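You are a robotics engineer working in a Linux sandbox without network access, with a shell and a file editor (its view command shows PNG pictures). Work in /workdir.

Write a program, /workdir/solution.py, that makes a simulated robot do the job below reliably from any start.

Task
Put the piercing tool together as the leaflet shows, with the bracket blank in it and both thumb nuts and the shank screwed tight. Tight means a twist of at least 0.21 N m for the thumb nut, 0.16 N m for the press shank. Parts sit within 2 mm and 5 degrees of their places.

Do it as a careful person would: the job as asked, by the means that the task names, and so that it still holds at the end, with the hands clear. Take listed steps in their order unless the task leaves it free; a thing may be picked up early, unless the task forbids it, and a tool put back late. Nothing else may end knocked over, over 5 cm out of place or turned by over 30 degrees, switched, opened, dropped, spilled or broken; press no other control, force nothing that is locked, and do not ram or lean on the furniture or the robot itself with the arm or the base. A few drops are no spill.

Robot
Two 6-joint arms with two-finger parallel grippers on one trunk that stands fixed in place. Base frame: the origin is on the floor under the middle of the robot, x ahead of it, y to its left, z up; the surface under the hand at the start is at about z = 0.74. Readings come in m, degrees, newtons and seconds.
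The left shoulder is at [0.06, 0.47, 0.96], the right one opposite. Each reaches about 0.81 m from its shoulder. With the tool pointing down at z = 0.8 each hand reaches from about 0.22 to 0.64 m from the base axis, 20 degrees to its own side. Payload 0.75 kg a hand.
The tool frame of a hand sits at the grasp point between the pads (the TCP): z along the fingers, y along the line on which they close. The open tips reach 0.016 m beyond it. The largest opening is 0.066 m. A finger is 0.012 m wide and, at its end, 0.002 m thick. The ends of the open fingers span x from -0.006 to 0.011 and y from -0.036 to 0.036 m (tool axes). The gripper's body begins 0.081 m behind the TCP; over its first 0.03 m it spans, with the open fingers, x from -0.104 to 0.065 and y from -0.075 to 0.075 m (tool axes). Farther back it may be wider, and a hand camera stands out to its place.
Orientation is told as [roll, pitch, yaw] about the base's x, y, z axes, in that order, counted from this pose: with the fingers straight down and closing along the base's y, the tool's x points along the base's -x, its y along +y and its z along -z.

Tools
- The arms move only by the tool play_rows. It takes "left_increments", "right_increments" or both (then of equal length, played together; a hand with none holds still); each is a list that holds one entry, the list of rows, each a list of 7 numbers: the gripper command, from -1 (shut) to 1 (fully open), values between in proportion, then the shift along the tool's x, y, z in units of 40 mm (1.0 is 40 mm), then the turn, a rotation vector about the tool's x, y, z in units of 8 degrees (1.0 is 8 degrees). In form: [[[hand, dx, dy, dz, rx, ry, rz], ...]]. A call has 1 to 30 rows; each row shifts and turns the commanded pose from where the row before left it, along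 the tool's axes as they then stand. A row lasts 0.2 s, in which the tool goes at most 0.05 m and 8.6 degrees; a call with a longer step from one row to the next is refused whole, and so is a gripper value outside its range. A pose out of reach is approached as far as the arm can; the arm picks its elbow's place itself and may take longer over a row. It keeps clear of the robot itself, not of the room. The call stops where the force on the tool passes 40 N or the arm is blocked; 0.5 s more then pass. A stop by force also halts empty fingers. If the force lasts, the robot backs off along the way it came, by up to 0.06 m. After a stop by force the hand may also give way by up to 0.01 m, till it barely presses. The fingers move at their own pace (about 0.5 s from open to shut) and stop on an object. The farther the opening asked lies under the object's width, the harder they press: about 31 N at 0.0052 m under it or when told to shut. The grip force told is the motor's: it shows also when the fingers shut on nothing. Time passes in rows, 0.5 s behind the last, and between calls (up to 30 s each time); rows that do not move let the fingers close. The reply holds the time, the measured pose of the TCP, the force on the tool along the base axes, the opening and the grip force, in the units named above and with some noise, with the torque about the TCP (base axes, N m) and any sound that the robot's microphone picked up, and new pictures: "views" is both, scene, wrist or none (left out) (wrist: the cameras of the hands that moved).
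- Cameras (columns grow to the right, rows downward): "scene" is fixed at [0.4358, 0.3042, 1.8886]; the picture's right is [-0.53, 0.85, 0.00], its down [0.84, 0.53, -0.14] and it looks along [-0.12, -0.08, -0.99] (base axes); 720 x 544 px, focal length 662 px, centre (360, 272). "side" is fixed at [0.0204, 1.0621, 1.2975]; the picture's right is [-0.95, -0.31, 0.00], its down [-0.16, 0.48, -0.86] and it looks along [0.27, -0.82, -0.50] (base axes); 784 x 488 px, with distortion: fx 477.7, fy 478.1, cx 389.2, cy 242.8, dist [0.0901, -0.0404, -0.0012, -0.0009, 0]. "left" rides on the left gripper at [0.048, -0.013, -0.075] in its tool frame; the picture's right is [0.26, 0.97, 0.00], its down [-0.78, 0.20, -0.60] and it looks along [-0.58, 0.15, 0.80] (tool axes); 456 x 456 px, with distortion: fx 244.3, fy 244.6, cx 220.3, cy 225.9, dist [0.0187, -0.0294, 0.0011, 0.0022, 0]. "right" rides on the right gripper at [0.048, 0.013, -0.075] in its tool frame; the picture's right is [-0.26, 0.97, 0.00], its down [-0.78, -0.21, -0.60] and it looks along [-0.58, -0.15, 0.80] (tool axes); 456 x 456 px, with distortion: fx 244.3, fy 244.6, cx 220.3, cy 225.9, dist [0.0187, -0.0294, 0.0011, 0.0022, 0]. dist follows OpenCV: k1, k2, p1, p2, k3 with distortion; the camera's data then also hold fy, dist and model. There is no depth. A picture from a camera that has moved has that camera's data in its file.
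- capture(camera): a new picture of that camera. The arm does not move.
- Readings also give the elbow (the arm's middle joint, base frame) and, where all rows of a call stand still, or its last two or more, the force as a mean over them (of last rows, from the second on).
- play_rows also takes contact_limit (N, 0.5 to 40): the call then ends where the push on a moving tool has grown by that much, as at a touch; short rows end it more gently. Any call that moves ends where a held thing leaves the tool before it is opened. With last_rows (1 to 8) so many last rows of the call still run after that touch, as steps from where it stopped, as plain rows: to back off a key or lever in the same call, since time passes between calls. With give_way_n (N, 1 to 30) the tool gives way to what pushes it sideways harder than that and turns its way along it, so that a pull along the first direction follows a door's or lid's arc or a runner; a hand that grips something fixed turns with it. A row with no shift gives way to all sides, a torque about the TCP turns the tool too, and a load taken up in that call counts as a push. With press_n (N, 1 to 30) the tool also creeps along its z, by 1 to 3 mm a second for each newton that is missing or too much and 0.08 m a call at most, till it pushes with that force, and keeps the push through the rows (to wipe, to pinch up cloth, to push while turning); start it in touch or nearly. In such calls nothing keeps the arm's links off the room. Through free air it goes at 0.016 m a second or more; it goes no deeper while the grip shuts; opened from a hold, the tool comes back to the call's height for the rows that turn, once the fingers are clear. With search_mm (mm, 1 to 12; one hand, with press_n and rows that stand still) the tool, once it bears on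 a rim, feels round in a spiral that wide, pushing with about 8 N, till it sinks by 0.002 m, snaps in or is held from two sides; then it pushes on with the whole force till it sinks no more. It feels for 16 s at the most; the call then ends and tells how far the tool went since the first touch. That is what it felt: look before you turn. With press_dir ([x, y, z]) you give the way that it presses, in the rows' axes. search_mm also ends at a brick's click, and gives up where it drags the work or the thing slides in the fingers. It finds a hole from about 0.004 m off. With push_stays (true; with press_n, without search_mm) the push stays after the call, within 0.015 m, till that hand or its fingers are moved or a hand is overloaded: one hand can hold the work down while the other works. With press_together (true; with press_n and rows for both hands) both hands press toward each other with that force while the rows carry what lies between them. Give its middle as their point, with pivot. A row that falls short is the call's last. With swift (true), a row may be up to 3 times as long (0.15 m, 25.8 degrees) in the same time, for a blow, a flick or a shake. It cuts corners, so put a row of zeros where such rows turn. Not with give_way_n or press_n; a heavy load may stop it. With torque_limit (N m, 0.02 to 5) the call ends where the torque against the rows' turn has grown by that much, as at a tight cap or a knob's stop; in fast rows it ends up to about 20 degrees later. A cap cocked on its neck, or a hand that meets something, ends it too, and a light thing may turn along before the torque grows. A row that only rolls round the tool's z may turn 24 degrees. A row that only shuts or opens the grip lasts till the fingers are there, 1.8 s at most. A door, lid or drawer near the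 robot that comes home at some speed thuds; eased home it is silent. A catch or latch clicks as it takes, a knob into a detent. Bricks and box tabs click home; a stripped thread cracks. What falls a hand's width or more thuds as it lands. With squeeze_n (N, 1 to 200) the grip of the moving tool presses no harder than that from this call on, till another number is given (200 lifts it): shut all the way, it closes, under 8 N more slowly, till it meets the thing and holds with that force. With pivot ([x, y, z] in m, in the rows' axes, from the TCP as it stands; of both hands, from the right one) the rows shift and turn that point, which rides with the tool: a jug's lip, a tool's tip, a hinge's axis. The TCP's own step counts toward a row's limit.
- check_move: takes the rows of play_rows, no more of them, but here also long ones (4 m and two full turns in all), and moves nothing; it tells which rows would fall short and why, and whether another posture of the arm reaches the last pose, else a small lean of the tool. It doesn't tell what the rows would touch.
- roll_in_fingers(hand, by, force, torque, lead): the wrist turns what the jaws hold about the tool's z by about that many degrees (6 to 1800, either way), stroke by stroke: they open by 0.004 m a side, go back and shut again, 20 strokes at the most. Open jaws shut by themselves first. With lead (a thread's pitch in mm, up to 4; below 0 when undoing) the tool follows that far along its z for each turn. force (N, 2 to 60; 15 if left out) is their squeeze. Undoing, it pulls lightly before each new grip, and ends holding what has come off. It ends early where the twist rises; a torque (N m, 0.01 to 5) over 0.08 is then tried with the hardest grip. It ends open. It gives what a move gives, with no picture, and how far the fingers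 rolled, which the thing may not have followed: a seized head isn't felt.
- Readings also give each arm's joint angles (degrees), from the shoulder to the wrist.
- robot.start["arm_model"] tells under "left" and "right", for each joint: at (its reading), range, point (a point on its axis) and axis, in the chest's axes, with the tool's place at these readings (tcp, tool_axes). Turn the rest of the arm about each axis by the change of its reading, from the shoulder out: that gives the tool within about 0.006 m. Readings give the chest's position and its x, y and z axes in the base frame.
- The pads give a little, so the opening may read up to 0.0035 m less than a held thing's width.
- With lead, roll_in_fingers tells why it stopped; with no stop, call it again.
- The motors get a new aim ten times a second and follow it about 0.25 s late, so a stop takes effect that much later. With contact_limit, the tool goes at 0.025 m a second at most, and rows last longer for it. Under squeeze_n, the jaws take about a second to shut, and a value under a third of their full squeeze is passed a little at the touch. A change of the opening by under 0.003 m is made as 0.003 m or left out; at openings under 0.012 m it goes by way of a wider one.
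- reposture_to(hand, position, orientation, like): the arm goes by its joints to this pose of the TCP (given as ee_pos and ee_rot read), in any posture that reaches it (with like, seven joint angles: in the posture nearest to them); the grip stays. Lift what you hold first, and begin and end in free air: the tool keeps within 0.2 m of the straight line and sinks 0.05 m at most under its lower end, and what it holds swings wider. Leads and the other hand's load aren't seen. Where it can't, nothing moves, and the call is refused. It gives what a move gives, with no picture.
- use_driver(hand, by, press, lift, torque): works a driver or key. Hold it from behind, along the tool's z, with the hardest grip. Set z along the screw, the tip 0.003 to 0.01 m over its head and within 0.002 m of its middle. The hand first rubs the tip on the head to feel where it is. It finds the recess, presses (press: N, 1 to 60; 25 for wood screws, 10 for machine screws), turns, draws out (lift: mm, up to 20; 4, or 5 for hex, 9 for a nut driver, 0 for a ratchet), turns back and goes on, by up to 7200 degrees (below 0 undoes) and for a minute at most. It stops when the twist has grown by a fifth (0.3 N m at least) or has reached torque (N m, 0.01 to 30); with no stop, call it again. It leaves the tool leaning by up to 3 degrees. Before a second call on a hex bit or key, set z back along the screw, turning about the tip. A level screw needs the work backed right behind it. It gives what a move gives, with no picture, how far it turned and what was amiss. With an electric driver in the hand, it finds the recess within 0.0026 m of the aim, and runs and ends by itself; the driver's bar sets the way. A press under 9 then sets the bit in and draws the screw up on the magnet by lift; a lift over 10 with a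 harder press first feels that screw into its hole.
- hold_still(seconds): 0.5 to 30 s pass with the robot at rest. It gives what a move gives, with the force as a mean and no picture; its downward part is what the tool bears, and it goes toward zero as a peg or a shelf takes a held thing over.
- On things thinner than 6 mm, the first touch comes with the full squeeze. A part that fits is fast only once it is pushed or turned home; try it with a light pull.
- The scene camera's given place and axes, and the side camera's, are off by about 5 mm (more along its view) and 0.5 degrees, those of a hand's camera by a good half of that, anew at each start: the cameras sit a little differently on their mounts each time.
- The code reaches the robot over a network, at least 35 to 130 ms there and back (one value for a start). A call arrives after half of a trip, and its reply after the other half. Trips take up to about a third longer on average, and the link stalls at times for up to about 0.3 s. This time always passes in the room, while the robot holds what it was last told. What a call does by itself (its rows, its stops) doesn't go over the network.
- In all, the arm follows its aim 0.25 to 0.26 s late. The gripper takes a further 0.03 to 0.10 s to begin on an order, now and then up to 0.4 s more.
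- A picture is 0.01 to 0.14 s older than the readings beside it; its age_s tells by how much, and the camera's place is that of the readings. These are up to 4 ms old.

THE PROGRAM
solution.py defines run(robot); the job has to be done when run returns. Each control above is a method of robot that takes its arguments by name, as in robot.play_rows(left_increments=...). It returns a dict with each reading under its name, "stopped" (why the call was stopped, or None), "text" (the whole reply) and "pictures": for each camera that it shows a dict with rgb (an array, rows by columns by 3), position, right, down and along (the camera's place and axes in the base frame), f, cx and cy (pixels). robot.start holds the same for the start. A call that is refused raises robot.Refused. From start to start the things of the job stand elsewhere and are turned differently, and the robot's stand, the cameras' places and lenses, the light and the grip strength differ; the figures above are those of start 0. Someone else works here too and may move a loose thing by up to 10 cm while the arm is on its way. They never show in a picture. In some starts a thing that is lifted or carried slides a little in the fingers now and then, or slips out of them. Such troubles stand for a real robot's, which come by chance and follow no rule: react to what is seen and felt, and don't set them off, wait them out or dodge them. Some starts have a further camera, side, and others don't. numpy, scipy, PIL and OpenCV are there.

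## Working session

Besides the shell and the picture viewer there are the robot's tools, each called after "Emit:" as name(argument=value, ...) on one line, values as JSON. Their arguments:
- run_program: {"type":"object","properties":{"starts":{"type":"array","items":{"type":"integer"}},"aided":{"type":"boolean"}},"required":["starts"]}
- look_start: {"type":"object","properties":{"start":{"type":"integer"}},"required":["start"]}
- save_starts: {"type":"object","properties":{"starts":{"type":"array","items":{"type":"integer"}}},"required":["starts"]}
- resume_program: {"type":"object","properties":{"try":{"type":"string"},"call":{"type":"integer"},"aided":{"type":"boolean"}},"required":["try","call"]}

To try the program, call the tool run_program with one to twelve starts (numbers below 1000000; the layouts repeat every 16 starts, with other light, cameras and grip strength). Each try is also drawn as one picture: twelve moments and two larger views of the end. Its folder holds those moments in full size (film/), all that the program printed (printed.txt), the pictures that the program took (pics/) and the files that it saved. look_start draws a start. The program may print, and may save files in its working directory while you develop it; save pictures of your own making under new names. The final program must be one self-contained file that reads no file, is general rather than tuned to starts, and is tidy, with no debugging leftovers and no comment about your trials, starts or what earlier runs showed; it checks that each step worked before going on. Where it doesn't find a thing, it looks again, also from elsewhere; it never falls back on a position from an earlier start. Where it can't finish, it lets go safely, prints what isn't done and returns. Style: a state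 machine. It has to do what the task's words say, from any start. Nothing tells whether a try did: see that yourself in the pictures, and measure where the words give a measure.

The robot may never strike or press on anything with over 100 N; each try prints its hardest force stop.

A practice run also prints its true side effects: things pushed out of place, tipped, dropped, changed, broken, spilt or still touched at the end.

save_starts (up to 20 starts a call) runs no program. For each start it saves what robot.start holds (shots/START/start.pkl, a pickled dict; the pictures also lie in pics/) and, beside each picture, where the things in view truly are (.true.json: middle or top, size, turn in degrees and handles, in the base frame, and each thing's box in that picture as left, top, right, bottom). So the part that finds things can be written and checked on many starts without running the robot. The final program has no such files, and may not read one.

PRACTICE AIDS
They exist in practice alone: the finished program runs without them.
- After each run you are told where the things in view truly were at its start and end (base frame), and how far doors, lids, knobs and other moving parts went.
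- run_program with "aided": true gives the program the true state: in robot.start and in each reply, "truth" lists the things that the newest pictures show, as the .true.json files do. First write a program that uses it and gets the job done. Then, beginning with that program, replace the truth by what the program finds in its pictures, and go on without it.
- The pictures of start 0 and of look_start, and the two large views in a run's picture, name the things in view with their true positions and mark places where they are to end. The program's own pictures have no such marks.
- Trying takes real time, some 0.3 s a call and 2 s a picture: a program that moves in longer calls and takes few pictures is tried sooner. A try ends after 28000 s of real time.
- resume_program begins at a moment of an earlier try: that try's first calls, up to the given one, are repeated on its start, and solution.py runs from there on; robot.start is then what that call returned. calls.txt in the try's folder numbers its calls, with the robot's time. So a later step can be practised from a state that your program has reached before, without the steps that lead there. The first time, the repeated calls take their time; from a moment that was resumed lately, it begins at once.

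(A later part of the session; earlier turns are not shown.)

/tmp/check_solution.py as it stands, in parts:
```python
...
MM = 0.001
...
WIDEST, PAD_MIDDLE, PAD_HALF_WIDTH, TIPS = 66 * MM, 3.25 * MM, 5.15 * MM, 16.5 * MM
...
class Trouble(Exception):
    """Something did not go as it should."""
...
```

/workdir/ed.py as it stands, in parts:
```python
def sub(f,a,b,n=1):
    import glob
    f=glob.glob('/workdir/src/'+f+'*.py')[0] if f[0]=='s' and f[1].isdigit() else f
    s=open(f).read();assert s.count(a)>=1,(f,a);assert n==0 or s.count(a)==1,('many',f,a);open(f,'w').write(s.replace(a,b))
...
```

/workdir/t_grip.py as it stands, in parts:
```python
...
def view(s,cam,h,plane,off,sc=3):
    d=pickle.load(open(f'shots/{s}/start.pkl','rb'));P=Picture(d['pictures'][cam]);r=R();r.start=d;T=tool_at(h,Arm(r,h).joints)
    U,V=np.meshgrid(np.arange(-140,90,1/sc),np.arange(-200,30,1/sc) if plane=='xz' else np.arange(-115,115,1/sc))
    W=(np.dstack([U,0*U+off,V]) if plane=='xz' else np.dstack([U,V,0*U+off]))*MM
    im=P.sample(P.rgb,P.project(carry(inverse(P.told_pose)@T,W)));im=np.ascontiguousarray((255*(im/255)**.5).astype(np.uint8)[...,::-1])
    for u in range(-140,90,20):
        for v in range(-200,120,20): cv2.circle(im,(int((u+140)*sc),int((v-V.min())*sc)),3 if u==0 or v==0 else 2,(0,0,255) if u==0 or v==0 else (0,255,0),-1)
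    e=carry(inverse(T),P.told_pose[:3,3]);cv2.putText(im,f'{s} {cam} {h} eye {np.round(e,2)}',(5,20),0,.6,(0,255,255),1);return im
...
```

View /workdir/v/a1.png

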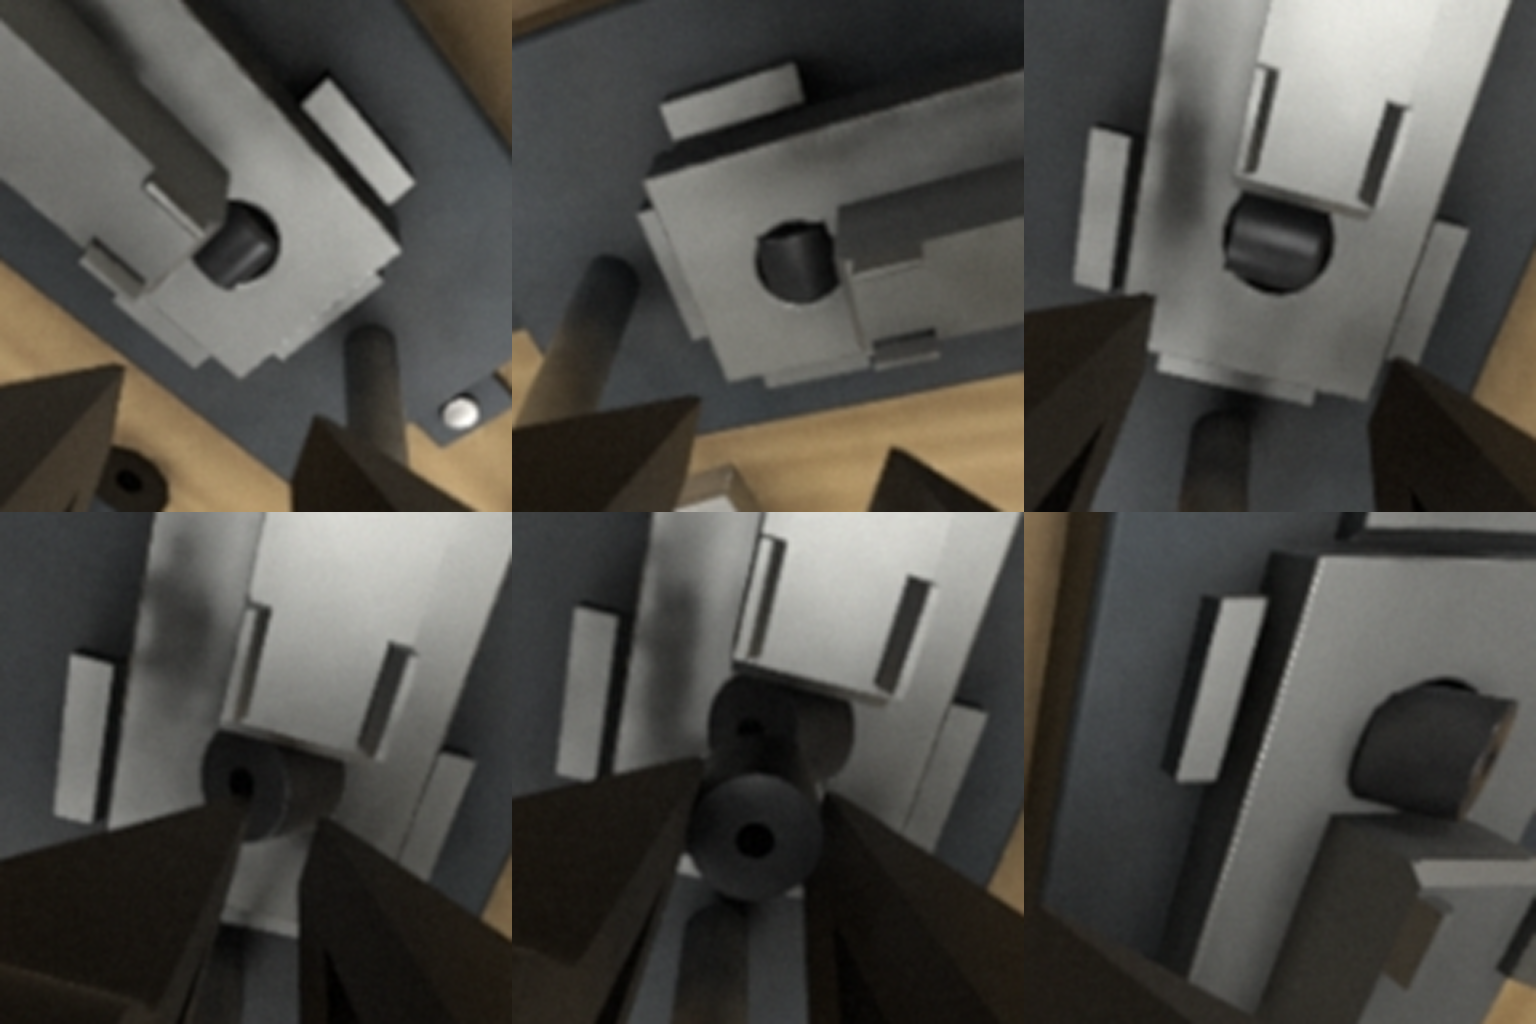

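```bash
cd /workdir; sed -n 292,384p src/s80_job.py; cat src/s62_fallen.py; cat dev.py mk.py rs.py lq.sh
```

```text
        way = way_into_the_open(bench, hand, thing)
        lower(hand, raised(leg.tool, -9 * MM), 3 * MM, 3)
        pressing = raised(hand.pose, -4 * hand.softness())
        hand.follow([hand.reading_at(shifted(pressing, share * way)) for share in np.linspace(0, 1, 8)], 3 * MM)
        hand.bias = np.zeros(6)
        glide(hand, raised(hand.pose, LOOK_RISE))
        hand.set_opening(WIDEST)
        bench.forget(thing)
        bench.survey(bench.look(hand))
        return self.choose

    def take_into_hand(self):
        """The fingers have shut: they have centred the part and laid it square to themselves."""
        leg = self.leg
        hand, thing, spot = leg.hand, leg.thing, carry(leg.grasp, leg.grip.pad)
        local = thing.seen_from(hand)[0] @ leg.spin
        R = rot_exp(np.cross(local[:3, :3] @ leg.grasp[:3, 1], [0, 1, 0])) @ local[:3, :3]
        local = pose(R, carry(local, spot) * [1, 0, 1] - R @ spot)
        thing.put(hand, local, carried_spread(lever(local[:3, 3] - leg.grip.pad), spread_of(np.array([0.6, 0.3, 0.6]), np.array([1, 2, 1]))))
        hand.hold(thing)
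        self.vain_looks = 0

    def watch_held(self, view):
        """Sees how the part now sits in the fingers."""
        thing = view.hand.held
        pivot = lever(thing.local[:3, 3] - self.leg.grip.pad)
        thing.loosen(carried_spread(pivot, spread_of(0.05, 0.15)))
        return any(view.observe(thing, carried_spread(pivot, scale * SLIP)) for scale in (1, 6))

    def drag(self):
        hand, thing = self.leg.hand, self.leg.thing
        drag_nearer(self.bench, hand, shoulder_load(hand.joints, hand.payload) - 1.5)
        thing.lay(self.bench.room, thing.rest, thing.place, 4, 5)
        self.let_go(35 * MM)
        return self.choose

    def lift(self):
        hand = self.leg.hand
        for limit in (LIFTING_LIMIT, LIFTING_LIMIT - 0.6, LIFTING_LIMIT - 1.2):
            if shoulder_load(hand.joints, hand.payload) > limit:
                drag_nearer(self.bench, hand, limit - 0.2)
            start = hand.pose
            glide(hand, raised(start, 16 * MM), 5 * MM)
            if hand.pose[2, 3] - start[2, 3] > 7 * MM:
                break
            hand.bias = np.zeros(6)
            glide(hand, start)
        else:
            raise Trouble("the " + hand.held.kind.name + " does not come off the table")
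        if not self.watch_held(self.bench.look(hand)):
            raise Trouble("the " + hand.held.kind.name + " is not seen in the fingers")
        return self.set_down if self.leg.stop else self.bring

    def let_go(self, rise):
        hand = self.leg.hand
        hand.set_opening(self.leg.grip.to_let_go)
        hand.hold(None)
        hand.rest()
        glide(hand, raised(hand.pose, rise), 8 * MM)

    def set_down(self):
        bench, leg = self.bench, self.leg
        hand, thing = leg.hand, leg.thing
        planner = Planner(bench, thing, self.steps[0])
        if np.isinf(planner.stop_pose(leg, leg.stop)[0]):
            leg.stop = planner.way_out(leg)
        goal = planner.stop_pose(leg, leg.stop)[1]

        def over_table(height):
            T = goal @ leg.hold
            return raised(T, TABLE + height - carry(T @ thing.local, thing.kind.shape.corners)[:, 2].min())

        travel(bench, hand, over_table(15 * MM))
        view = bench.look(hand)
        view.observe(bench.first(BASE))
        self.watch_held(view)
        glide(hand, over_table(6 * MM))
        lower(hand, raised(goal @ leg.hold, -6 * MM), 4 * MM, thing.kind.weight + 3)
        thing.lay(bench.room, leg.stop[0], leg.stop[0].place_of(hand.pose @ inverse(leg.hold)), *((4, 5) if leg.pivoted else (1.5, 2)))
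        self.let_go(35 * MM)
        return self.give_up if self.giving_up else self.choose

    # ---- fitting it

    @property
    def seat(self):
        return self.bench.seat_of(self.steps[0])

    def tool_over_seat(self, height):
        return raised(self.seat @ self.spin, height) @ inverse(self.leg.thing.local)

    @property
    def drop(self):
# ------------------------------------------------------------------ finding a part that has fallen or is half hidden

LYING_LEVEL = spread_of(np.array([3, 3, 0.3]), np.array([0.2, 0.2, 5]))
PROPPED_UP = spread_of(np.array([2.5, 2.5, 4]), 4)


def level_attitudes(kind):
    return [rest.at(0, 0, yaw)[:3, :3] for rest in kind.rests for yaw in np.arange(0, rest.period + 1e-9, rest.period / 24 or 1)[:24]]


def other_attitudes(kind):
    """Orientations all round, less those that the kind's symmetry makes alike or in which it cannot be used."""
    ends_alike = kind.rests[-1].period == np.pi
    return [rot_z(heading) @ rot_y(tilt) @ rot_z(yaw - heading)
            for tilt in np.arange(15, 46 if not kind.round else 91 if ends_alike else 166, 15) * DEG
            for heading in np.linspace(0, 2 * np.pi, int(23.5 * np.sin(tilt)) + 1, endpoint=False)
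            for yaw in ([heading] if kind.round else np.linspace(0, kind.period, 24, endpoint=False))]


def come_to_rest(shape, R, eye, spot, obstacles):
    """The pose that a shape so turned reaches as it sinks along the line of sight to a spot; nothing as thin as a post holds it up."""
    sight = (eye - spot) / (eye[2] - TABLE)
    middles = spot + sight * np.arange(-8, 180, 2)[:, None] * MM
    points = middles[:, None] + (part_points(shape) - shape.middle) @ R.T
    gaps = np.minimum(obstacles.gaps(points, 0.0), points[..., 2] - TABLE).min(1)
    sunk = np.nonzero(gaps < -6.5 * MM)[0].max()
    return pose(R, middles[sunk] - gaps[sunk] * sight - R @ shape.middle)


def fallen_poses(bench, view, kind, earlier):
    """Poses, each with its spread, at which a part would explain how the view from above differs from an earlier picture."""
    table, before = (TableView(picture, view.camera.pose, bench.robot_bodies()) for picture in (view.picture, earlier))
    change = table.logs - before.logs
    change = ramp(np.abs(change - np.median(change[table.known], 0)).max(2), 0.12, 0.3) * table.colours[kind.colour] * table.known
    for thing in list(bench.things):
        cells = table.silhouette(thing.kind.shape, thing.pose)
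        if thing in bench.loose() and not thing.examined and change[cells].sum() > 0.5 * cells.sum():
            bench.forget(thing)
        elif thing.kind is kind:
            change *= ~table.silhouette(kind.shape, thing.pose, 4 * MM)
    size, best = table.silhouette(kind.shape, kind.rests[-1].at(0.4, 0, 0)).sum(), (0.6, [])
    ways = ((level_attitudes(kind), Obstacles([]), LYING_LEVEL, 16), (level_attitudes(kind), bench.obstacles(), LYING_LEVEL, 16),
            (other_attitudes(kind), bench.obstacles(), PROPPED_UP, 80))
    for area, spot in patches(cv2.morphologyEx((change > 0.4).astype(np.uint8), cv2.MORPH_CLOSE, disc(4 * MM))):
        if 0.25 * size < area < 4 * size:
            found = []
            for attitudes, obstacles, spread, count in ways:
                rivals = [table.likeness(change, kind.shape, come_to_rest(kind.shape, R, table.eye, spot, obstacles)) for R in attitudes]
                found += [(*rival, spread) for rival in sorted(rivals, key=lambda rival: -rival[0])[:count]]
            found.sort(key=lambda rival: -rival[0])
            best = max(best, (found[0][0], [rival[1:] for rival in found]), key=lambda patch: patch[0])
    return best[1]


def hidden_poses(bench, kind, spot):
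    """Poses on the table, each with its spread, at which some of a round part would show at the spot."""
    obstacles, points, poses = bench.obstacles(), part_points(kind.shape), []
    for rest in kind.rests:
        reach = np.ptp(carry(rest.pose, points)[:, 0]) / 2 - 4 * MM
        for yaw in np.arange(0, rest.period + 1e-9, 15 * DEG)[:24]:
            for along in np.linspace(-reach, reach, int(reach / (4 * MM)) + 1):
                T = rest.at(*(spot + rot_z(yaw) @ [along, 0, 0])[:2], yaw)
                if obstacles.gaps(carry(T, points)).min() > -9 * MM:
                    poses.append((T, LYING_LEVEL))
    return poses


class Guess(Thing):
    """A fallen or hidden part at one of the poses that it may have, with how well the views so far bear that out."""

    def __init__(self, bench, kind, T, spread):
        super().__init__(bench.room, kind, kind.rests[0], (0, 0, 0), 0, 0)
        base = bench.first(BASE)
        local = inverse(base.pose) @ T
        self.put(base, local, carried_spread(lever(-local[:3, :3] @ kind.shape.middle), spread))
        self.attach(bench.room)
        self.odds, self.worth, self.shares = 1.15 if spread is LYING_LEVEL else 1.0, 0.0, []

    def weigh(self, view):
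        outline = view.fit(self)
        if outline:
            self.worth += self.odds * outline.worth
            self.shares.append(outline.share)
            view.accept(self, outline, self.kind.roughness, alone=True)

    @property
    def borne_out(self):
        return len(self.shares) > 1 and np.mean(self.shares) > max(self.kind.least_share, FAIRLY_SEEN)

    def adopt(self, bench):
        """Makes it one of the known things, with a rest of its own."""
        T = self.pose
        ahead = T[:, 2] if self.kind.round else T[:, 0]
        T = inverse(pose(rot_z(np.arctan2(ahead[1], ahead[0])), (*self.middle[:2], TABLE))) @ T
        self.rest, self.examined = Rest(0 if self.kind.round and tilt_of(T) < 10 * DEG else 360, T[:3, :3], T[:3, 3] / MM), True
        bench.things.append(self)
"""development wrapper: logs, overlays, checkpoints"""
import sys,os,pickle,time,traceback,io,glob
sys.path.insert(0,'/workdir')
import core
from core import *
np.set_printoptions(precision=1,suppress=True,linewidth=200)
U=np.array([1e3]*3+[1/DEG]*3)
class G: calls=0; t=0; log=None; views=[]; n=0; job=None; truth=None; rec=[]
def log(*a):
    s=' '.join(str(x) for x in a)
    if G.log: G.log.write(f'[{G.calls} {G.t:.0f}s] {s}\n');G.log.flush()
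    else: print(s)
class Proxy:
    def __init__(s,r): s._r=r;s.start=r.start;s.Refused=r.Refused
    def __getattr__(s,n):
        f=getattr(s._r,n)
        def g(**k):
            G.calls+=1;o=f(**k);G.t=o.get('t',G.t)
            ex=[l for l in o['text'].split('\n') if not l.startswith(('t:','left_','right_','chest','left joints','right joints')) and l.strip()]
            ex=[l for l in ex if 'as much as was asked' not in l and 'stops so far' not in l]
            if ex and n!='capture': log('   reply',n,ex)
            if o.get('truth'): G.truth=o['truth']
            return o
        return g
CONST={}
def consts():
    for k in core.KINDS:
        CONST['k'+k.name]=k
        for i,g in enumerate(k.grips+[k.ends]):
            if g: CONST[f'g{k.name}{i}']=g
        for i,r in enumerate(k.rests): CONST[f'r{k.name}{i}']=r
    for i,s in enumerate(core.STEPS): CONST[f's{i}']=s
consts();IDS={id(v):k for k,v in CONST.items()}
class Pk(pickle.Pickler):
    def persistent_id(s,o):
        if isinstance(o,Proxy) or getattr(o,'is_robot',0) is True: return 'robot'
        if isinstance(o,dict) and 'text' in o and 'stopped' in o: return 'reply'
        if isinstance(o,Picture):
            if not hasattr(o,'file'):
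                o.file=f'/workdir/store/{int(o.rgb.astype(int).sum())}.pk';pickle.dump((o.data,cv2.imencode('.png',o.rgb.astype(np.uint8))[1]),open(o.file,'wb'))
            return ('p',o.file)
        if isinstance(o,np.ndarray) and o.shape==MAP_SIZE and o.dtype==bool: return ('m',np.packbits(o).tobytes())
        return IDS.get(id(o))
def save(o,f):
    import zlib;b=io.BytesIO();Pk(b).dump(o);open(f,'wb').write(zlib.compress(b.getvalue(),1))
def load(f,robot=None):
    import zlib
    class Un(pickle.Unpickler):
        def persistent_load(s,p):
            if isinstance(p,tuple) and p[0]=='p':
                d,png=pickle.load(open(p[1],'rb'));o=Picture(dict(d,rgb=cv2.imdecode(png,1)));o.file=p[1];return o
            if isinstance(p,tuple): return np.unpackbits(np.frombuffer(p[1],np.uint8))[:MAP_SIZE[0]*MAP_SIZE[1]].reshape(MAP_SIZE)>0
            return robot if p=='robot' else getattr(robot,'start',None) if p=='reply' else CONST[p]
    return Un(io.BytesIO(zlib.decompress(open(f,'rb').read()))).load()
def wrap(owner,name):
    def deco(g):
        f=getattr(owner,name);setattr(owner,name,lambda *a,**k:g(f,*a,**k))
    return deco
@wrap(Picture,'__init__')
def _(f,p,d):
    f(p,d);p.data={k:v for k,v in d.items() if k!='rgb'}
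@wrap(View,'__init__')
def _(f,v,*a):
    f(v,*a);v.id=G.calls;v.marks=[];flush();G.views=[v]
    if G.log and G.job: save((G.job,v.hand.side if v.hand else 'scene',v.picture.data,cv2.imencode('.png',v.picture.rgb.astype(np.uint8))[1]),f'w/v{v.id}.pk')
def overlay(v):
    a=cv2.resize(v.picture.rgb[:,:,::-1].astype(np.uint8),None,fx=2,fy=2,interpolation=cv2.INTER_CUBIC)
    a=cv2.LUT(a,(255*(np.arange(256)/255)**.75).astype(np.uint8))
    for o in v.marks:
        for p,fd in zip(o.pixels,o.found):
            x,y=np.round(2*p+.5).astype(int)
            if 0<=x<a.shape[1]-1 and 0<=y<a.shape[0]-1: a[y:y+2,x:x+2]=(0,255,0) if fd>.4 else (0,0,255)
    cv2.putText(a,str(v.id),(8,30),0,1,(0,255,255),2);return a
def flush():
    for v in G.views:
        if G.log: cv2.imwrite(f'w/o{v.id}.jpg',overlay(v),[cv2.IMWRITE_JPEG_QUALITY,92])
    G.views=[]
@wrap(View,'fit')
def _(f,v,thing,*a,**k):
    o=f(v,thing,*a,**k);v.last=o;v.first=getattr(v,'first',None) or o;return o
@wrap(View,'accept')
def _(f,v,fr,o,r,**k):
    v.taken=o;f(v,fr,o,r,**k)
@wrap(View,'observe')
def _(f,v,thing,*a,**k):
    E=thing.seen_from(v.camera)[0];v.first=v.taken=None;r=f(v,thing,*a,**k);o=v.taken or v.first
    if o:
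        v.marks.append(o);R=(v.hand.pose[:3,:3].T if isinstance(thing.parent,Hand) else np.eye(3))@v.camera.pose[:3,:3]
        log(f'   see{v.id} {thing.kind.name} {r} {o.share:.2f} n{o.spans.sum():.0f} d{length(o.deviation):.1f}'+' JUMP'*bool(o.jumped),axes_change(R)@between(E,o.pose)*U)
    return r
def tname(t):
    x,y,a=t.place;return f"{t.kind.name.replace('piercing ','').replace('brass ','').replace('thumb ','').replace('wooden ','').replace('bracket ','').replace('press ','')}{'~%.0f z%.0f'%(tilt_of(t.pose)/DEG,(t.middle[2]-TABLE)*1e3) if t.fallen else '/'*t.kind.rests.index(t.rest)}({x*1e3:.0f},{y*1e3:.0f}"+(f",{a/DEG:.0f})" if t.rest.period else ")")
@wrap(Bench,'survey')
def _(f,b,v,*a,**k):
    old=list(b.things);t0=time.process_time();r=f(b,v,*a,**k)
    log(f'   survey{v.id} {time.process_time()-t0:.1f}s +',' '.join(tname(t) for t in b.things if t not in old),'-',' '.join(tname(t) for t in old if t not in b.things));return r
@wrap(Planner,'_cheapest_leg')
def _(f,p,*a,**k):
    l=f(p,*a,**k)
    log(f'   plan {tname(p.thing)}',l and f"{l.hand.side} {'' if l.grip is p.kind.grip else 'OTHER '}{'SKEW '*bool(l.skew)}lean {np.arctan2(-l.grasp[0,2],-l.grasp[2,2])/DEG:.0f} cost {l.cost:.1f} stop {l.stop and (p.kind.rests.index(l.stop[0]),np.array(l.stop[1])*[1e3,1e3,1/DEG])}");return l
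@wrap(Arm,'follow')
def _(f,h,path,*a,**k):
    q0=h.joints;r=f(h,path,*a,**k);T=tool_at(h.side,path[-1]);d=length(T[:3,3]-tool_at(h.side,q0)[:3,3])
    G.rec.append(dict(call=G.calls,side=h.side,q0=q0,goal=path[-1],q=h.joints,aim=h.aim,bias=h.bias.copy(),heading=h.heading,k=k,a=a,r=r,f=np.array(h.reply[h.side+'_contact_force'])))
    log(f'   move {h.side[0]} {d*1e3:.1f} off',between(T,h.read_pose)*U,'F',np.array(h.reply[h.side+'_contact_force']),'b',h.bias/DEG,*k.values(),r[:18] if r else '');return r
@wrap(Arm,'set_opening')
def _(f,h,o,**k):
    r=f(h,o,**k);log(f'   grip {h.side[0]} {o*1e3:.1f} -> {h.opening*1e3:.1f}',h.reply[h.side+'_grasp_force'],k or '');return r
@wrap(Job,'swing_to')
def _(f,j,a):
    a0=j.angle;r=f(j,a);h=j.leg.hand;e=h.pose[:3,:3].T@miss(h,j.tool_on_screw(a))*1e3
    log(f'   roll {(a-a0)/DEG:.0f} -> {a/DEG:.0f} tw {h.twist:.2f} o {h.opening*1e3:.1f}',e,r or '');return r
@wrap(Arm,'rest')
def _(f,h,rows=1,**k):
    r=f(h,rows,**k)
    if rows==3: log(f'   mean {h.twist:.2f}')
    return r
@wrap(Job,'begin_step')
def _(f,j):
    t=getattr(j,'placed',None)
    if t and j.steps is not None:
        s=STEPS[len(STEPS)-len(j.steps)-1];S=j.bench.fitted(s.host).pose@s.seat
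        log(f'DONE {s.name} tries {j.tries} misses {len(j.misses)} strokes {j.strokes}',between(S,t.pose)[:3]*1e3,f'tilt {tilt_of(t.pose)/DEG:.1f}')
    f(j)
@wrap(Job,'watch_held')
def _(f,j,v):
    r=f(j,v);t=v.hand.held
    if G.truth:
        T=G.truth['things'] if isinstance(G.truth,dict) else G.truth
        c=[x for x in T if x['name']==t.kind.name and length(t.middle-x['centre'])<.04]
        ref=[(x,o) for x in T for o in j.bench.things if o.parent is j.bench.first(BASE) and o.kind in(PUNCH_PLATE,TOP_PLATE) and x['name']==o.kind.name]
        if c: log('   truth tilt',c[0]['tilt'],f'mine {tilt_of(t.pose)/DEG:.1f} err',(t.middle-c[0]['centre'])*1e3,*[('ref',(o.middle-x['centre'])*1e3) for x,o in ref[:1]])
    return r
@wrap(Bench,'note_touch')
def _(f,b,t,h,g):
    log(f'   touch {t.kind.name} {g*1e3:.1f}');f(b,t,h,g)
G.drop=None;G.state='';G.dropped=[];G.watch=None
@wrap(Arm,'follow')
def _(f,h,path,*a,**k):
    j=G.job
    if G.drop and h.held and G.state in('bring','set_down') and not a and len(j.steps) not in G.dropped:
        G.dropped.append(len(j.steps));rng,p,lo=G.drop
        if rng.random()<(p(j) if callable(p) else p):
            plan=h._rows_along(h._timed(path,36*MM))[:30];n=int(len(plan)*(lo+(1-lo)*rng.random()));rows=[list(r[0]) for r in plan[:n+3]]
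            for r in rows[n:]: r[0]=float(min(1,2*(h.opening+.014)/WIDEST-1))
            h.play(rows);h.aim=plan[len(rows)-1][1];G.watch=h.held.kind.name
            at=carry(inverse(j.bench.first(BASE).pose),carry(tool_at(h.side,plan[min(n,len(plan)-1)][2])@h.held.local,h.held.kind.shape.middle))
            log('DROP',G.watch,f'row {n}/{len(plan)}',at*1e3);h.rest(2);h.set_opening(0);return 'dropped'
    return f(h,path,*a,**k)
@wrap(Bench,'look_from_above')
def _(f,b):
    v=f(b)
    if G.watch and G.truth:
        T=G.truth['things'] if isinstance(G.truth,dict) else G.truth;B=inverse(b.first(BASE).pose)
        log('LANDED',G.watch,*[f"{carry(B,np.array(x['centre']))*1e3} t{x.get('tilt',0):.0f}" for x in T if x['name']==G.watch]);G.watch=None
    return v
@wrap(core,'fallen_poses')
def _(f,b,v,k,e):
    t0=time.process_time();P=f(b,v,k,e);B=inverse(b.first(BASE).pose)
    log(f'   fallen{v.id} {k.name} {len(P)} {time.process_time()-t0:.1f}s',*[f"{carry(B@T,k.shape.middle)*1e3}t{tilt_of(T)/DEG:.0f}" for T,_ in P[:3]]);return P
@wrap(Guess,'adopt')
def _(f,t,b):
    f(t,b);log(f"   adopt {carry(inverse(b.first(BASE).pose),t.middle)*1e3}t{tilt_of(t.pose)/DEG:.0f} odds {t.odds}",np.array(t.shares)*100)
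_bo=Guess.borne_out.fget
def _borne(t):
    r=_bo(t)
    if not r: log(f"   reject t{tilt_of(t.pose)/DEG:.0f}",t.middle*1e3,np.array(t.shares)*100)
    return r
Guess.borne_out=property(_borne)
def _print(*a):
    log('PRINT',*a)
    if 'dropped' not in str(a): print(f'[{G.calls}]',' '.join(map(str,a))[:70])
core.print=_print
def go(robot,resume=None,until=None,first=None,hook=None,drop=None):
    if drop: G.drop=(np.random.default_rng(int(abs(robot.start['pictures']['scene']['rgb'].astype(int).sum()))),*drop)
    os.makedirs('w',exist_ok=True);G.log=open('log.txt','w');R=Proxy(robot)
    if resume:
        job,name,G.calls=load(resume,R);name=first or name
        for k,v in dict(ready=True,early_carries=0,giving_up=False,searches=0,strokes=0,pulls=0,stiff_strokes=0,angle=0,failures=[],misses=[],placed=None,earlier=None,suspected=None,spots=[],vain_looks=0).items(): job.__dict__.setdefault(k,v)
        for h in job.bench.hands:
            if h.side+'_joint angles' in robot.start: h.note(robot.start)
    else: job,name=Job(R),'find_base'
    G.job=job;state=getattr(job,name)
    if hook: hook(job)
    try:
        while state:
            G.state=name=state.__name__;save((job,name,G.calls),f'w/c{G.calls}_{name}.pk')
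            log('STATE',name,job.steps[0].name if job.steps else '',f'cpu {time.process_time():.0f}')
            if until and until(job,name): break
            state=job.advance(state) if hasattr(job,'advance') else state()
    except Exception as e:
        log('EXC',traceback.format_exc());print('EXC',repr(e)[:200],traceback.format_exc().split('\n')[-4].strip()[:90])
    finally:
        flush();pickle.dump(G.rec,open('rec.pkl','wb'))
        print('end',name,job.steps[0].name if job.steps else 'ALL',f'calls {G.calls} t {G.t:.0f} cpu {time.process_time():.0f}')

class FakeRobot:
    is_robot=True;start=None
def view_at(run,n):
    """the job and the view as they were at picture n of a run"""
    job,side,d,png=load(f'/workdir/runs/{run}/w/v{n}.pk',FakeRobot());b=job.bench;d['rgb']=cv2.imdecode(png,1)
    return job,View(b,b.scene_camera if side=='scene' else b.hands[SIDES.index(side)].camera,Picture(d))
import sys,build
build.build('/workdir/core.py')
open('/workdir/solution.py','w').write("import os\nos.environ['OPENBLAS_NUM_THREADS']='1'\nimport sys; sys.path.insert(0,'/workdir')\nfrom dev import *\n"+(sys.argv[2]+'\n' if len(sys.argv)>2 else '')+"def run(robot):\n    go(robot,"+(sys.argv[1] if len(sys.argv)>1 else '')+")\n")
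# rs.py RUN CALL [earlier view id, kind name]: prepares a resume at the first checkpoint at or after CALL
import sys,glob,os,subprocess
run,call=sys.argv[1],int(sys.argv[2])
C=sorted((int(os.path.basename(f)[1:].split('_')[0]),os.path.getmtime(f),f) for f in glob.glob(f'/workdir/runs/{run}/w/c*.pk'))
n,_,f=next(c for c in C if c[0]>=call)
hook=''
if len(sys.argv)>4: hook=f"    job.earlier=({sys.argv[4]},view_at('{run}',{sys.argv[3]})[1].picture)\n"
until=os.environ.get('UNTIL',"len(j.steps)<N[0]")
subprocess.run(['python','mk.py',f"resume='{f}',hook=hook,until=lambda j,n:{until},"+os.environ.get('MORE',''),f"N=[0]\ndef hook(job):\n    N[0]=len(job.steps)\n"+hook])
print(n,os.path.basename(f))
#!/bin/bash
# lq.sh RUN from to : key events
./lf.sh $1 ${2:-0} ${3:-99999} | grep "STATE\|DROP\|LANDED\|plan\|adopt\|PRINT\|survey.*(\|reject\|fallen\|DONE\|EXC" | grep -v "STATE \(choose\|pick\|check\)"
```

```bash
cd /workdir; cat src/s47_hand.py; grep -n "def set_opening" -A22 src/s45_arm.py; grep -n "def shows_bore" -A25 src/s60_bench.py; grep -n "def examine" -A25 src/s60_bench.py; grep -n "pivoted" -B1 -A4 src/s65_plan.py; cat lf.sh
```

```text
# ------------------------------------------------------------------ where a hand truly is

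JOINT_ERRORS = np.array([0.8, 1.2, 2.0, 2.0, 3.0, 2.5]) * DEG
JOINT_GIVE = np.array([0.0, 0.1, 0.15, 0.5, 0.5, 0.0]) * DEG  # for each N m
DRIFT, DRIFT_RANGE = spread_of(0.8, 0.25), 0.08
ARM_ERRORS = linalg.block_diag(np.diag(JOINT_ERRORS ** 2), np.diag(JOINT_GIVE ** 2), DRIFT)


class Hand(Arm):
    """An arm with its errors: an offset and some give in each joint, and a drift that changes along the way."""
    size = 18

    def __init__(self, robot, side, belief):
        self.belief, self.errors = belief, np.zeros(18)
        self.read_pose = None
        belief.add(self, ARM_ERRORS)
        super().__init__(robot, side)
        mount = inverse(self.read_pose) @ Picture(robot.start["pictures"][side]).told_pose
        self.camera = Frame(self, mount, spread_of(2.5, 0.3))
        self.held = None

    def note(self, reply):
        super().note(reply)
        before, self.read_pose = self.read_pose, tool_at(self.side, self.joints)
        if before is not None:
            step = between(before, self.read_pose)
            self.forget_drift(length(step[:3]) + 0.1 * length(step[3:]))

    def forget_drift(self, way):
        kept = np.concatenate([np.ones(12), np.full(6, np.exp(-way / DRIFT_RANGE))])
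        self.belief.redefine(self, kept[:, None] * self.belief.rows_of(self),
                             linalg.block_diag(np.zeros((12, 12)), (1 - kept[-1] ** 2) * DRIFT))
        self.correct((kept - 1) * self.errors)

    def unlearn(self):
        self.belief.redefine(self, 0 * self.belief.rows_of(self), ARM_ERRORS)
        self.correct(-self.errors)

    def correct(self, step):
        self.errors = self.errors + step
        self.__dict__.pop("pose", None)

    def joint_errors(self, q):
        return self.errors[:6] + self.errors[6:12] * gravity_load(self.side, q)

    @property
    def true_joints(self):
        return self.joints + self.joint_errors(self.joints)

    def pose(self):
        return nudged(tool_at(self.side, self.true_joints), self.errors[12:])

    def rows(self):
        J = jacobian(self.side, self.true_joints)
        return np.hstack([J, J * gravity_load(self.side, self.joints), np.eye(6)]) @ self.belief.rows_of(self)

    @property
    def business_end(self):
        """The point of the tool's frame that meets things first: the foot of what it holds, or the fingertips."""
        return self.held.local[:3, 3] if self.held else np.array([PAD_MIDDLE, 0, TIPS])

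    def hold(self, thing):
        self.held, self.payload = thing, thing.kind.weight if thing else 0.0

    def reading_at(self, T):
        """The joints' readings at which the tool truly is at T."""
        q = joints_for(self.side, nudged(T, -self.errors[12:]))
        return q - self.joint_errors(q)

    def line_to(self, T, point):
        """The readings along the straight way of the tool to T, where the point of its frame has to be right."""
        step = between(self.pose, T)
        if length(step[:3]) < 14 * MM and length(step[3:]) < 4 * DEG:
            return [self._short_step(step, point)]
        count = int(length(step[:3]) / (8 * MM) + length(step[3:]) / (3 * DEG)) + 1
        return [self.reading_at(nudged(self.pose, step * (k + 1) / count)) for k in range(count)]

    def _short_step(self, step, point):
        """Leaves a big joint at rest, above all one that would have to turn back, where a slight lean makes up for it."""
        scale = lever(self.pose[:3, :3] @ point) / np.array([[0.2 * MM] * 2 + [0.9 * MM] + [0.5 * DEG] * 2 + [0.2 * DEG]]).T
        J, wanted, rivals = scale @ jacobian(self.side, self.true_joints), scale @ step, []
        for used in np.ndindex(2, 2, 2):
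            used = np.array(used + (1, 1, 1))
            change = used * np.linalg.solve((J * used).T @ (J * used) + np.eye(6) / (20 * DEG) ** 2, (J * used).T @ wanted)
            cost = length(J @ change - wanted) ** 2 + 0.4 * used.sum() + 1.5 * (change * self.heading < 0)[:3].sum()
            rivals.append((cost, self.joints + change))
        return min(rivals, key=lambda rival: rival[0])[1]


129:    def set_opening(self, opening, **options):
130-        self.grip = float(np.clip(2 * opening / WIDEST - 1, -1, 1))
131-        self.rest(**options)
132-
133-    def rest(self, rows=1, **options):
134-        return self.play([[self.grip] + [0.0] * 6] * rows, **options)
135-
136-    def capture(self):
137-        """A picture from the hand's camera, taken once the arm has come to rest."""
138-        for _ in range(4):
139-            before = tool_at(self.side, self.joints)
140-            self.rest(views="wrist")
141-            if length(between(before, tool_at(self.side, self.joints))[:3]) < 1.5 * MM:
142-                break
143-        return Picture(self.reply["pictures"][self.side])
144-
145-
116:    def shows_bore(self, seat):
117-        """Whether the dark bore of a bush is where it is when that sits home; its rim alone looks like that of the empty seat."""
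118-        grid = np.arange(-30, 31) * 0.25 * MM
119-        face = np.dstack([*np.meshgrid(grid, grid), np.full((61, 61), BUSH.shape.corners[:, 2].max())])
120-        light = np.log(self.picture.sample(self.picture.tones[..., 0], self.picture.project(carry(inverse(self.camera.pose) @ seat, face))) + 8)
121-        light, steps = cv2.blur(light, (7, 7)), np.round(ring(0, 0, 0, 18, 10)[:, :2]).astype(int)
122-        contrast = np.min([np.roll(light, step, (0, 1)) for step in steps], 0) - light
123-        return contrast[np.hypot(*np.meshgrid(grid, grid)) < 1.3 * MM].max() > 0.8
124-
125-    def observe_fingers(self):
126-        """Learns how the camera sits on the hand."""
127-        fingers, roughness = Frame(self.hand, np.eye(4), np.zeros((6, 6))), spread_of(0.15, 0.1)
128-        expected, rows = fingers.seen_from(self.camera)
129-        outline = fit_outline(self.picture, self.fingers[0][0], expected,
130-                              carried_spread(rows, self.belief.spread) + roughness, self._hiding([]))
131-        if outline and outline.share > 0.5:
132-            self.accept(fingers, outline, roughness)
133-        self.belief.remove(fingers)
134-
135-
136-class Bench:
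137-    """All that the program knows: the hands, the things and the bare parts of the table."""
138-
139-    def __init__(self, robot):
140-        self.robot, self.belief = robot, Belief()
141-        self.room = Room(self.belief)
279:    def examine(self, view, thing):
280-        """Takes a close look at a loose thing; returns whether it was seen there."""
281-        if not thing.examined:
282-            self._identify(view, thing, 0)
283-        thing.examined = bool(view.observe(thing, spread_of(np.array([4, 4, 0]), np.array([0, 0, 4 * (thing.rest.period > 0)]))))
284-        return thing.examined
285-
286-
78-    @property
79:    def pivoted(self):
80-        """Whether the part has turned so far in the fingers that it needs a new grip."""
81-        return length(between(self.thing.local @ self.grasp, np.eye(4))[3:]) > 12 * DEG
82-
83-    @property
84-    def hold(self):
85:        """The tool's pose on the part when that rests on the table, which lays a pivoted part flat again."""
86:        return self.grasp if self.pivoted else inverse(self.thing.local)
87-
88-
89-class Planner:
90-    """Finds the cheapest way of a loose part to a step's seat, if need be with stops on the table for a new grip.
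#!/bin/bash
# lf.sh RUN from to : short log
awk -v a=${2:-0} -v b=${3:-99999} '{n=substr($1,2)+0; if(n>=a&&n<=b)print}' runs/$1/log.txt | grep -v "  move\|see.* base\|see.* die plate\|truth\|roll\|mean\|STATE \(line_up\|insert\|push_home\|release\|regrip\|turn\|lift\|take \|bring\|back_off\)" | sed 's/ cpu [0-9]*//; s/ [0-9]*s\]/]/; s/   */ /g' | cut -c1-130
```

```bash
cd /workdir; grep -n "def grips" -A6 src/s45_arm.py; grep -n "def opening" -B1 -A4 src/s45_arm.py; python mk.py "until=lambda j,n: len(j.steps)<14 or (len(j.steps)==14 and j.tries>3)"; cat solution.py
```

```text
126:    def grips(self, width):
127-        return -4.5 * MM < self.opening - width < 2.5 * MM
128-
129-    def set_opening(self, opening, **options):
130-        self.grip = float(np.clip(2 * opening / WIDEST - 1, -1, 1))
131-        self.rest(**options)
132-
import os
os.environ['OPENBLAS_NUM_THREADS']='1'
import sys; sys.path.insert(0,'/workdir')
from dev import *
def run(robot):
    go(robot,until=lambda j,n: len(j.steps)<14 or (len(j.steps)==14 and j.tries>3))
```

Emit:
run_program(starts=[128])

```text
start 128: the program ran to its end; ended at 246 s after 121 calls; force stops 0; side effects: none; picture: runs/057_start128/film.png
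truly, at the start (base frame, m): die plate middle [0.278, 0.358, 0.759], turned -97.0 degrees; bracket blank middle [0.284, 0.63, 0.75], turned 57.0 degrees; punch plate middle [0.507, 0.517, 0.745], turned 135.0 degrees; top plate middle [0.487, -0.025, 0.753], turned 98.0 degrees; die bush middle [0.469, 0.119, 0.747], turned 13.0 degrees; brass spacer middle [0.205, 0.263, 0.75], turned -64.0 degrees; die spring middle [0.226, 0.194, 0.759], turned -12.0 degrees; piercing punch middle [0.392, -0.214, 0.745], turned -134.0 degrees; die bush middle [0.378, 0.321, 0.747], turned 148.0 degrees; brass spacer middle [0.458, 0.281, 0.75], turned 44.0 degrees; die spring middle [0.215, 0.401, 0.759], turned -71.0 degrees; piercing punch middle [0.327, -0.165, 0.745], turned 175.0 degrees; thumb nut middle [0.301, -0.044, 0.747], turned 138.0 degrees; thumb nut middle [0.294, -0.249, 0.747], turned -115.0 degrees; press shank middle [0.284, 0.074, 0.753], turned 13.0 degrees; leaflet middle [0.613, 0.202, 0.883], turned -89.0 degrees
truly, at the end (base frame, m): die plate middle [0.386, 0.154, 0.777], turned 90.0 degrees; bracket blank middle [0.284, 0.63, 0.75], turned 57.0 degrees; punch plate middle [0.507, 0.517, 0.745], turned 135.0 degrees; top plate middle [0.487, -0.025, 0.753], turned 98.0 degrees; die bush middle [0.386, 0.113, 0.765], turned -137.0 degrees; brass spacer middle [0.205, 0.263, 0.75], turned -64.0 degrees; die spring middle [0.226, 0.194, 0.759], turned -12.0 degrees; piercing punch middle [0.392, -0.214, 0.745], turned -134.0 degrees; die bush middle [0.378, 0.321, 0.747], turned 148.0 degrees; brass spacer middle [0.458, 0.281, 0.75], turned 44.0 degrees; die spring middle [0.215, 0.401, 0.759], turned -71.0 degrees; piercing punch middle [0.327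, -0.165, 0.745], turned 175.0 degrees; thumb nut middle [0.301, -0.044, 0.747], turned 138.0 degrees; thumb nut middle [0.294, -0.249, 0.747], turned -115.0 degrees; press shank middle [0.284, 0.074, 0.753], turned 13.0 degrees; leaflet middle [0.613, 0.202, 0.883], turned -89.0 degrees
end choose die bush on the left calls 121 t 246 cpu 21
```

```bash
cd /workdir; ls runs/057_start128/w/c*.pk | xargs -n1 basename | sort -t c -k2 -n | tail -14 | tr '\n' ' '; cat runs/056_start128/pics/130_left.json | head -c 600; echo; sed -n 95,135p runs/056_start128/calls.txt | tr '\n' ';'; echo; sed -n 95,121p runs/057_start128/calls.txt | tr '\n' ';'; ./lf.sh 057_start128 95 130
```

```text
c80_push_home.pk c85_release.pk c88_check.pk c90_choose.pk c94_pick.pk c99_take.pk c104_lift.pk c106_bring.pk c107_line_up.pk c111_insert.pk c116_push_home.pk c116_release.pk c119_check.pk c121_choose.pk {"position": [0.4598, 0.0782, 0.8557], "right": [-0.9718, 0.2355, 0.0136], "down": [0.2035, 0.8076, 0.5536], "along": [0.1193, 0.5406, -0.8327], "f": 244.3, "cx": 220.3, "cy": 225.9, "fy": 244.6, "dist": [0.0187, -0.0294, 0.0011, 0.0022, 0], "model": "radial", "age_s": 0.016}
95 214.3 s capture;96 222.0 s play_rows;97 222.9 s play_rows;98 223.7 s play_rows;99 225.0 s play_rows;100 226.1 s play_rows;101 227.3 s play_rows;102 228.4 s play_rows;103 229.2 s play_rows;104 230.2 s play_rows;105 231.6 s play_rows;106 232.3 s play_rows;107 238.8 s play_rows;108 239.5 s play_rows;109 240.5 s play_rows;110 242.6 s play_rows;111 243.4 s reposture_to;112 244.1 s play_rows;113 244.9 s reposture_to;114 247.8 s play_rows;115 248.5 s play_rows;116 253.2 s play_rows;117 253.9 s play_rows;118 257.2 s play_rows;119 257.9 s play_rows;120 259.0 s play_rows;121 260.8 s play_rows;122 261.6 s play_rows;123 262.7 s play_rows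;124 263.8 s play_rows;125 264.9 s play_rows;126 266.1 s play_rows;127 267.2 s play_rows;128 268.0 s play_rows;129 268.7 s play_rows;130 269.9 s play_rows;131 270.8 s play_rows;132 277.7 s play_rows;133 278.4 s play_rows;134 279.4 s play_rows;135 280.7 s play_rows;
95 213.5 s play_rows;96 214.4 s play_rows;97 215.2 s play_rows;98 216.4 s play_rows;99 217.6 s play_rows;100 218.7 s play_rows;101 219.9 s play_rows;102 220.6 s play_rows;103 221.4 s play_rows;104 222.4 s play_rows;105 223.8 s play_rows;106 224.5 s play_rows;107 231.0 s play_rows;108 231.7 s play_rows;109 232.7 s play_rows;110 233.4 s play_rows;111 234.1 s play_rows;112 235.4 s play_rows;113 236.6 s play_rows;114 237.5 s play_rows;115 238.7 s play_rows;116 239.4 s play_rows;117 240.5 s play_rows;118 241.2 s play_rows;119 242.4 s play_rows;120 245.4 s play_rows;121 246.2 s play_rows;[97] see97 die bush True 0.89 n185 d0.7 [-0. 0. -0.3 0.1 0. 0. ]
[97] see97 top plate True 0.70 n390 d1.1 [-2.8 1.8 -0.2 -0. 0. -0. ]
[98] grip l 25.0 -> 25.2 0.0 
[103] see103 die bush True 0.88 n261 d1.5 [ 0.2 0.3 -0.4 0.6 -0.3 -0. ]
[104] grip l 0.0 -> 14.6 28.7 
[106] see106 die bush True 0.80 n167 d0.4 [-0.4 0. -0.2 0.3 -1. 0. ]
[108] see108 die bush True 0.70 n163 d0.6 [-0.1 0.1 0.4 -0.2 0.9 -0. ]
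[111] see111 die bush True 0.83 n140 d0.2 [-0.1 -0. 0.1 0.2 0.1 0. ]
[116] see116 die bush True 0.81 n111 d0.3 [-0.3 0. 0.7 0. 0.9 0. ]
[117] grip l 23.0 -> 22.7 0.1 
[119] STATE check die bush on the right
[121] DONE die bush on the right tries 1 misses 0 strokes 0 [-0. -0. 0.] tilt 0.2
[121] STATE choose die bush on the left
```

```bash
cd /workdir; cat ed.py; python - <<'E'
from ed import *
sub('s45','''    def grips(self, width):
''','''    @property
    def empty(self):
        """Whether the fingers have come to the opening asked of them, with nothing between them."""
        return self.opening < (self.grip + 1) / 2 * WIDEST + 1.5 * MM

    def grips(self, width):
''')
sub('s80','''        thing = view.hand.held
        pivot =''','''        thing = view.hand.held
        if view.hand.empty:
            raise Trouble("the " + thing.kind.name + " has left the fingers")
        pivot =''')
E
python mk.py "resume='/workdir/runs/057_start128/w/c107_line_up.pk',first='recover',hook=hook,until=lambda j,n:len(j.steps)<14" "def hook(job):
    h=job.leg.hand;h.guess_aim();h.reset_aim()
"; grep -n "def guess_aim" -A8 src/s45_arm.py; grep -n "def reset_aim" -A10 src/s45_arm.py;  grep -n "def play" -A22 src/s45_arm.py
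```

```text
def sub(f,a,b,n=1):
    import glob
    f=glob.glob('/workdir/src/'+f+'*.py')[0] if f[0]=='s' and f[1].isdigit() else f
    s=open(f).read();assert s.count(a)>=1,(f,a);assert n==0 or s.count(a)==1,('many',f,a);open(f,'w').write(s.replace(a,b))
def between_marks(f,a,b,new):
    import glob
    f=glob.glob('/workdir/src/'+f+'*.py')[0] if f[0]=='s' and f[1].isdigit() else f
    s=open(f).read();i=s.index(a);j=s.index(b,i+1) if b else len(s);open(f,'w').write(s[:i]+new+s[j:])
45:    def guess_aim(self):
46-        """For after a call that has moved the commanded pose by itself."""
47-        self.aim, self.aim_known = self._aim_for(self.joints, 0), False
48-
49-    def reset_aim(self):
50-        """Commands the present aim outright; for free air."""
51-        T = tool_at(self.side, self.aim)
52-        self.note(self.robot.reposture_to(
53-            hand=self.side, position=T[:3, 3].tolist(), like=self.reply[self.side + "_joint angles"],
49:    def reset_aim(self):
50-        """Commands the present aim outright; for free air."""
51-        T = tool_at(self.side, self.aim)
52-        self.note(self.robot.reposture_to(
53-            hand=self.side, position=T[:3, 3].tolist(), like=self.reply[self.side + "_joint angles"],
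54-            orientation=Rotation.from_matrix(T[:3, :3] @ TOOL_DOWN).as_euler("xyz", degrees=True).tolist()))
55-        self.bias, self.aim_known = np.zeros(6), True
56-
57-    def _timed(self, path, pace):
58-        """One point of path for each row: at most pace apart, and closer at both ends."""
59-        path = np.vstack([self.joints, path])
91:    def play(self, rows, **options):
92-        self.note(self.robot.play_rows(**{self.side + "_increments": [rows]}, **options))
93-        return self.reply["stopped"]
94-
95-    def follow(self, path, pace=36 * MM, **options):
96-        """Passes along the joints of path; returns why it was stopped, or None."""
97-        plan = self._rows_along(self._timed(path, pace))
98-        for first in range(0, len(plan), ROWS_PER_CALL):
99-            rows, aims, dues = zip(*plan[first:first + ROWS_PER_CALL])
100-            stopped = self.play(list(rows), **options)
101-            if stopped or "out of reach" in self.reply["text"] or np.abs(self.joints - dues[-1]).max() > 8 * DEG:
102-                self.guess_aim()
103-                return stopped or "the " + self.side + " arm fell short"
104-            self.aim = aims[-1]
105-        self.bias = np.clip(self.bias + LEARNING * (self.joints - dues[-1]), -MOST_BIAS, MOST_BIAS)
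106-        return None
107-
108-    def relax(self):
109-        """Aims at where the arm is, so that no joint presses on."""
110-        self.follow([self.joints])
111-
112-    def roll(self, angle):
113-        """Turns the last joint alone; returns why it was stopped, or None."""
```

```bash
cd /workdir; python mk.py "resume='/workdir/runs/057_start128/w/c107_line_up.pk',first='recover',hook=hook,until=lambda j,n:len(j.steps)<14" "def hook(job):
    job.leg.hand.guess_aim()
"
```

```text
(no output)
```

Emit:
resume_program(try="056_start128", call=107)

```text
start 128: the program ran to its end; ended at 341 s after 64 calls; force stops 0; side effects: none; picture: runs/058_start128/film.png
truly, at the start (base frame, m): die plate middle [0.278, 0.358, 0.759], turned -97.0 degrees; bracket blank middle [0.284, 0.63, 0.75], turned 57.0 degrees; punch plate middle [0.507, 0.517, 0.745], turned 135.0 degrees; top plate middle [0.487, -0.025, 0.753], turned 98.0 degrees; die bush middle [0.469, 0.119, 0.747], turned 13.0 degrees; brass spacer middle [0.205, 0.263, 0.75], turned -64.0 degrees; die spring middle [0.226, 0.194, 0.759], turned -12.0 degrees; piercing punch middle [0.392, -0.214, 0.745], turned -134.0 degrees; die bush middle [0.378, 0.321, 0.747], turned 148.0 degrees; brass spacer middle [0.458, 0.281, 0.75], turned 44.0 degrees; die spring middle [0.215, 0.401, 0.759], turned -71.0 degrees; piercing punch middle [0.327, -0.165, 0.745], turned 175.0 degrees; thumb nut middle [0.301, -0.044, 0.747], turned 138.0 degrees; thumb nut middle [0.294, -0.249, 0.747], turned -115.0 degrees; press shank middle [0.284, 0.074, 0.753], turned 13.0 degrees; leaflet middle [0.613, 0.202, 0.883], turned -89.0 degrees
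truly, at the end (base frame, m): die plate middle [0.386, 0.155, 0.777], turned 90.0 degrees; bracket blank middle [0.284, 0.63, 0.75], turned 57.0 degrees; punch plate middle [0.507, 0.517, 0.745], turned 135.0 degrees; top plate middle [0.487, -0.025, 0.753], turned 98.0 degrees; die bush middle [0.302, 0.148, 0.748], turned 176.0 degrees; brass spacer middle [0.205, 0.263, 0.75], turned -64.0 degrees; die spring middle [0.226, 0.194, 0.759], turned -12.0 degrees; piercing punch middle [0.392, -0.214, 0.745], turned -134.0 degrees; die bush middle [0.385, 0.114, 0.772], turned -116.0 degrees; brass spacer middle [0.458, 0.281, 0.75], turned 44.0 degrees; die spring middle [0.215, 0.401, 0.759], turned -71.0 degrees; piercing punch middle [0.327, -0.165, 0.745], turned 175.0 degrees; thumb nut middle [0.301, -0.044, 0.747], turned 138.0 degrees; thumb nut middle [0.294, -0.249, 0.747], turned -115.0 degrees; press shank middle [0.284, 0.074, 0.753], turned 13.0 degrees; leaflet middle [0.613, 0.202, 0.883], turned -89.0 degrees
[163] Trouble: stopped in row 16 (left hand): the held thing left the tool; 
end choose die bush on the left calls 171 t 341 cpu 8
```

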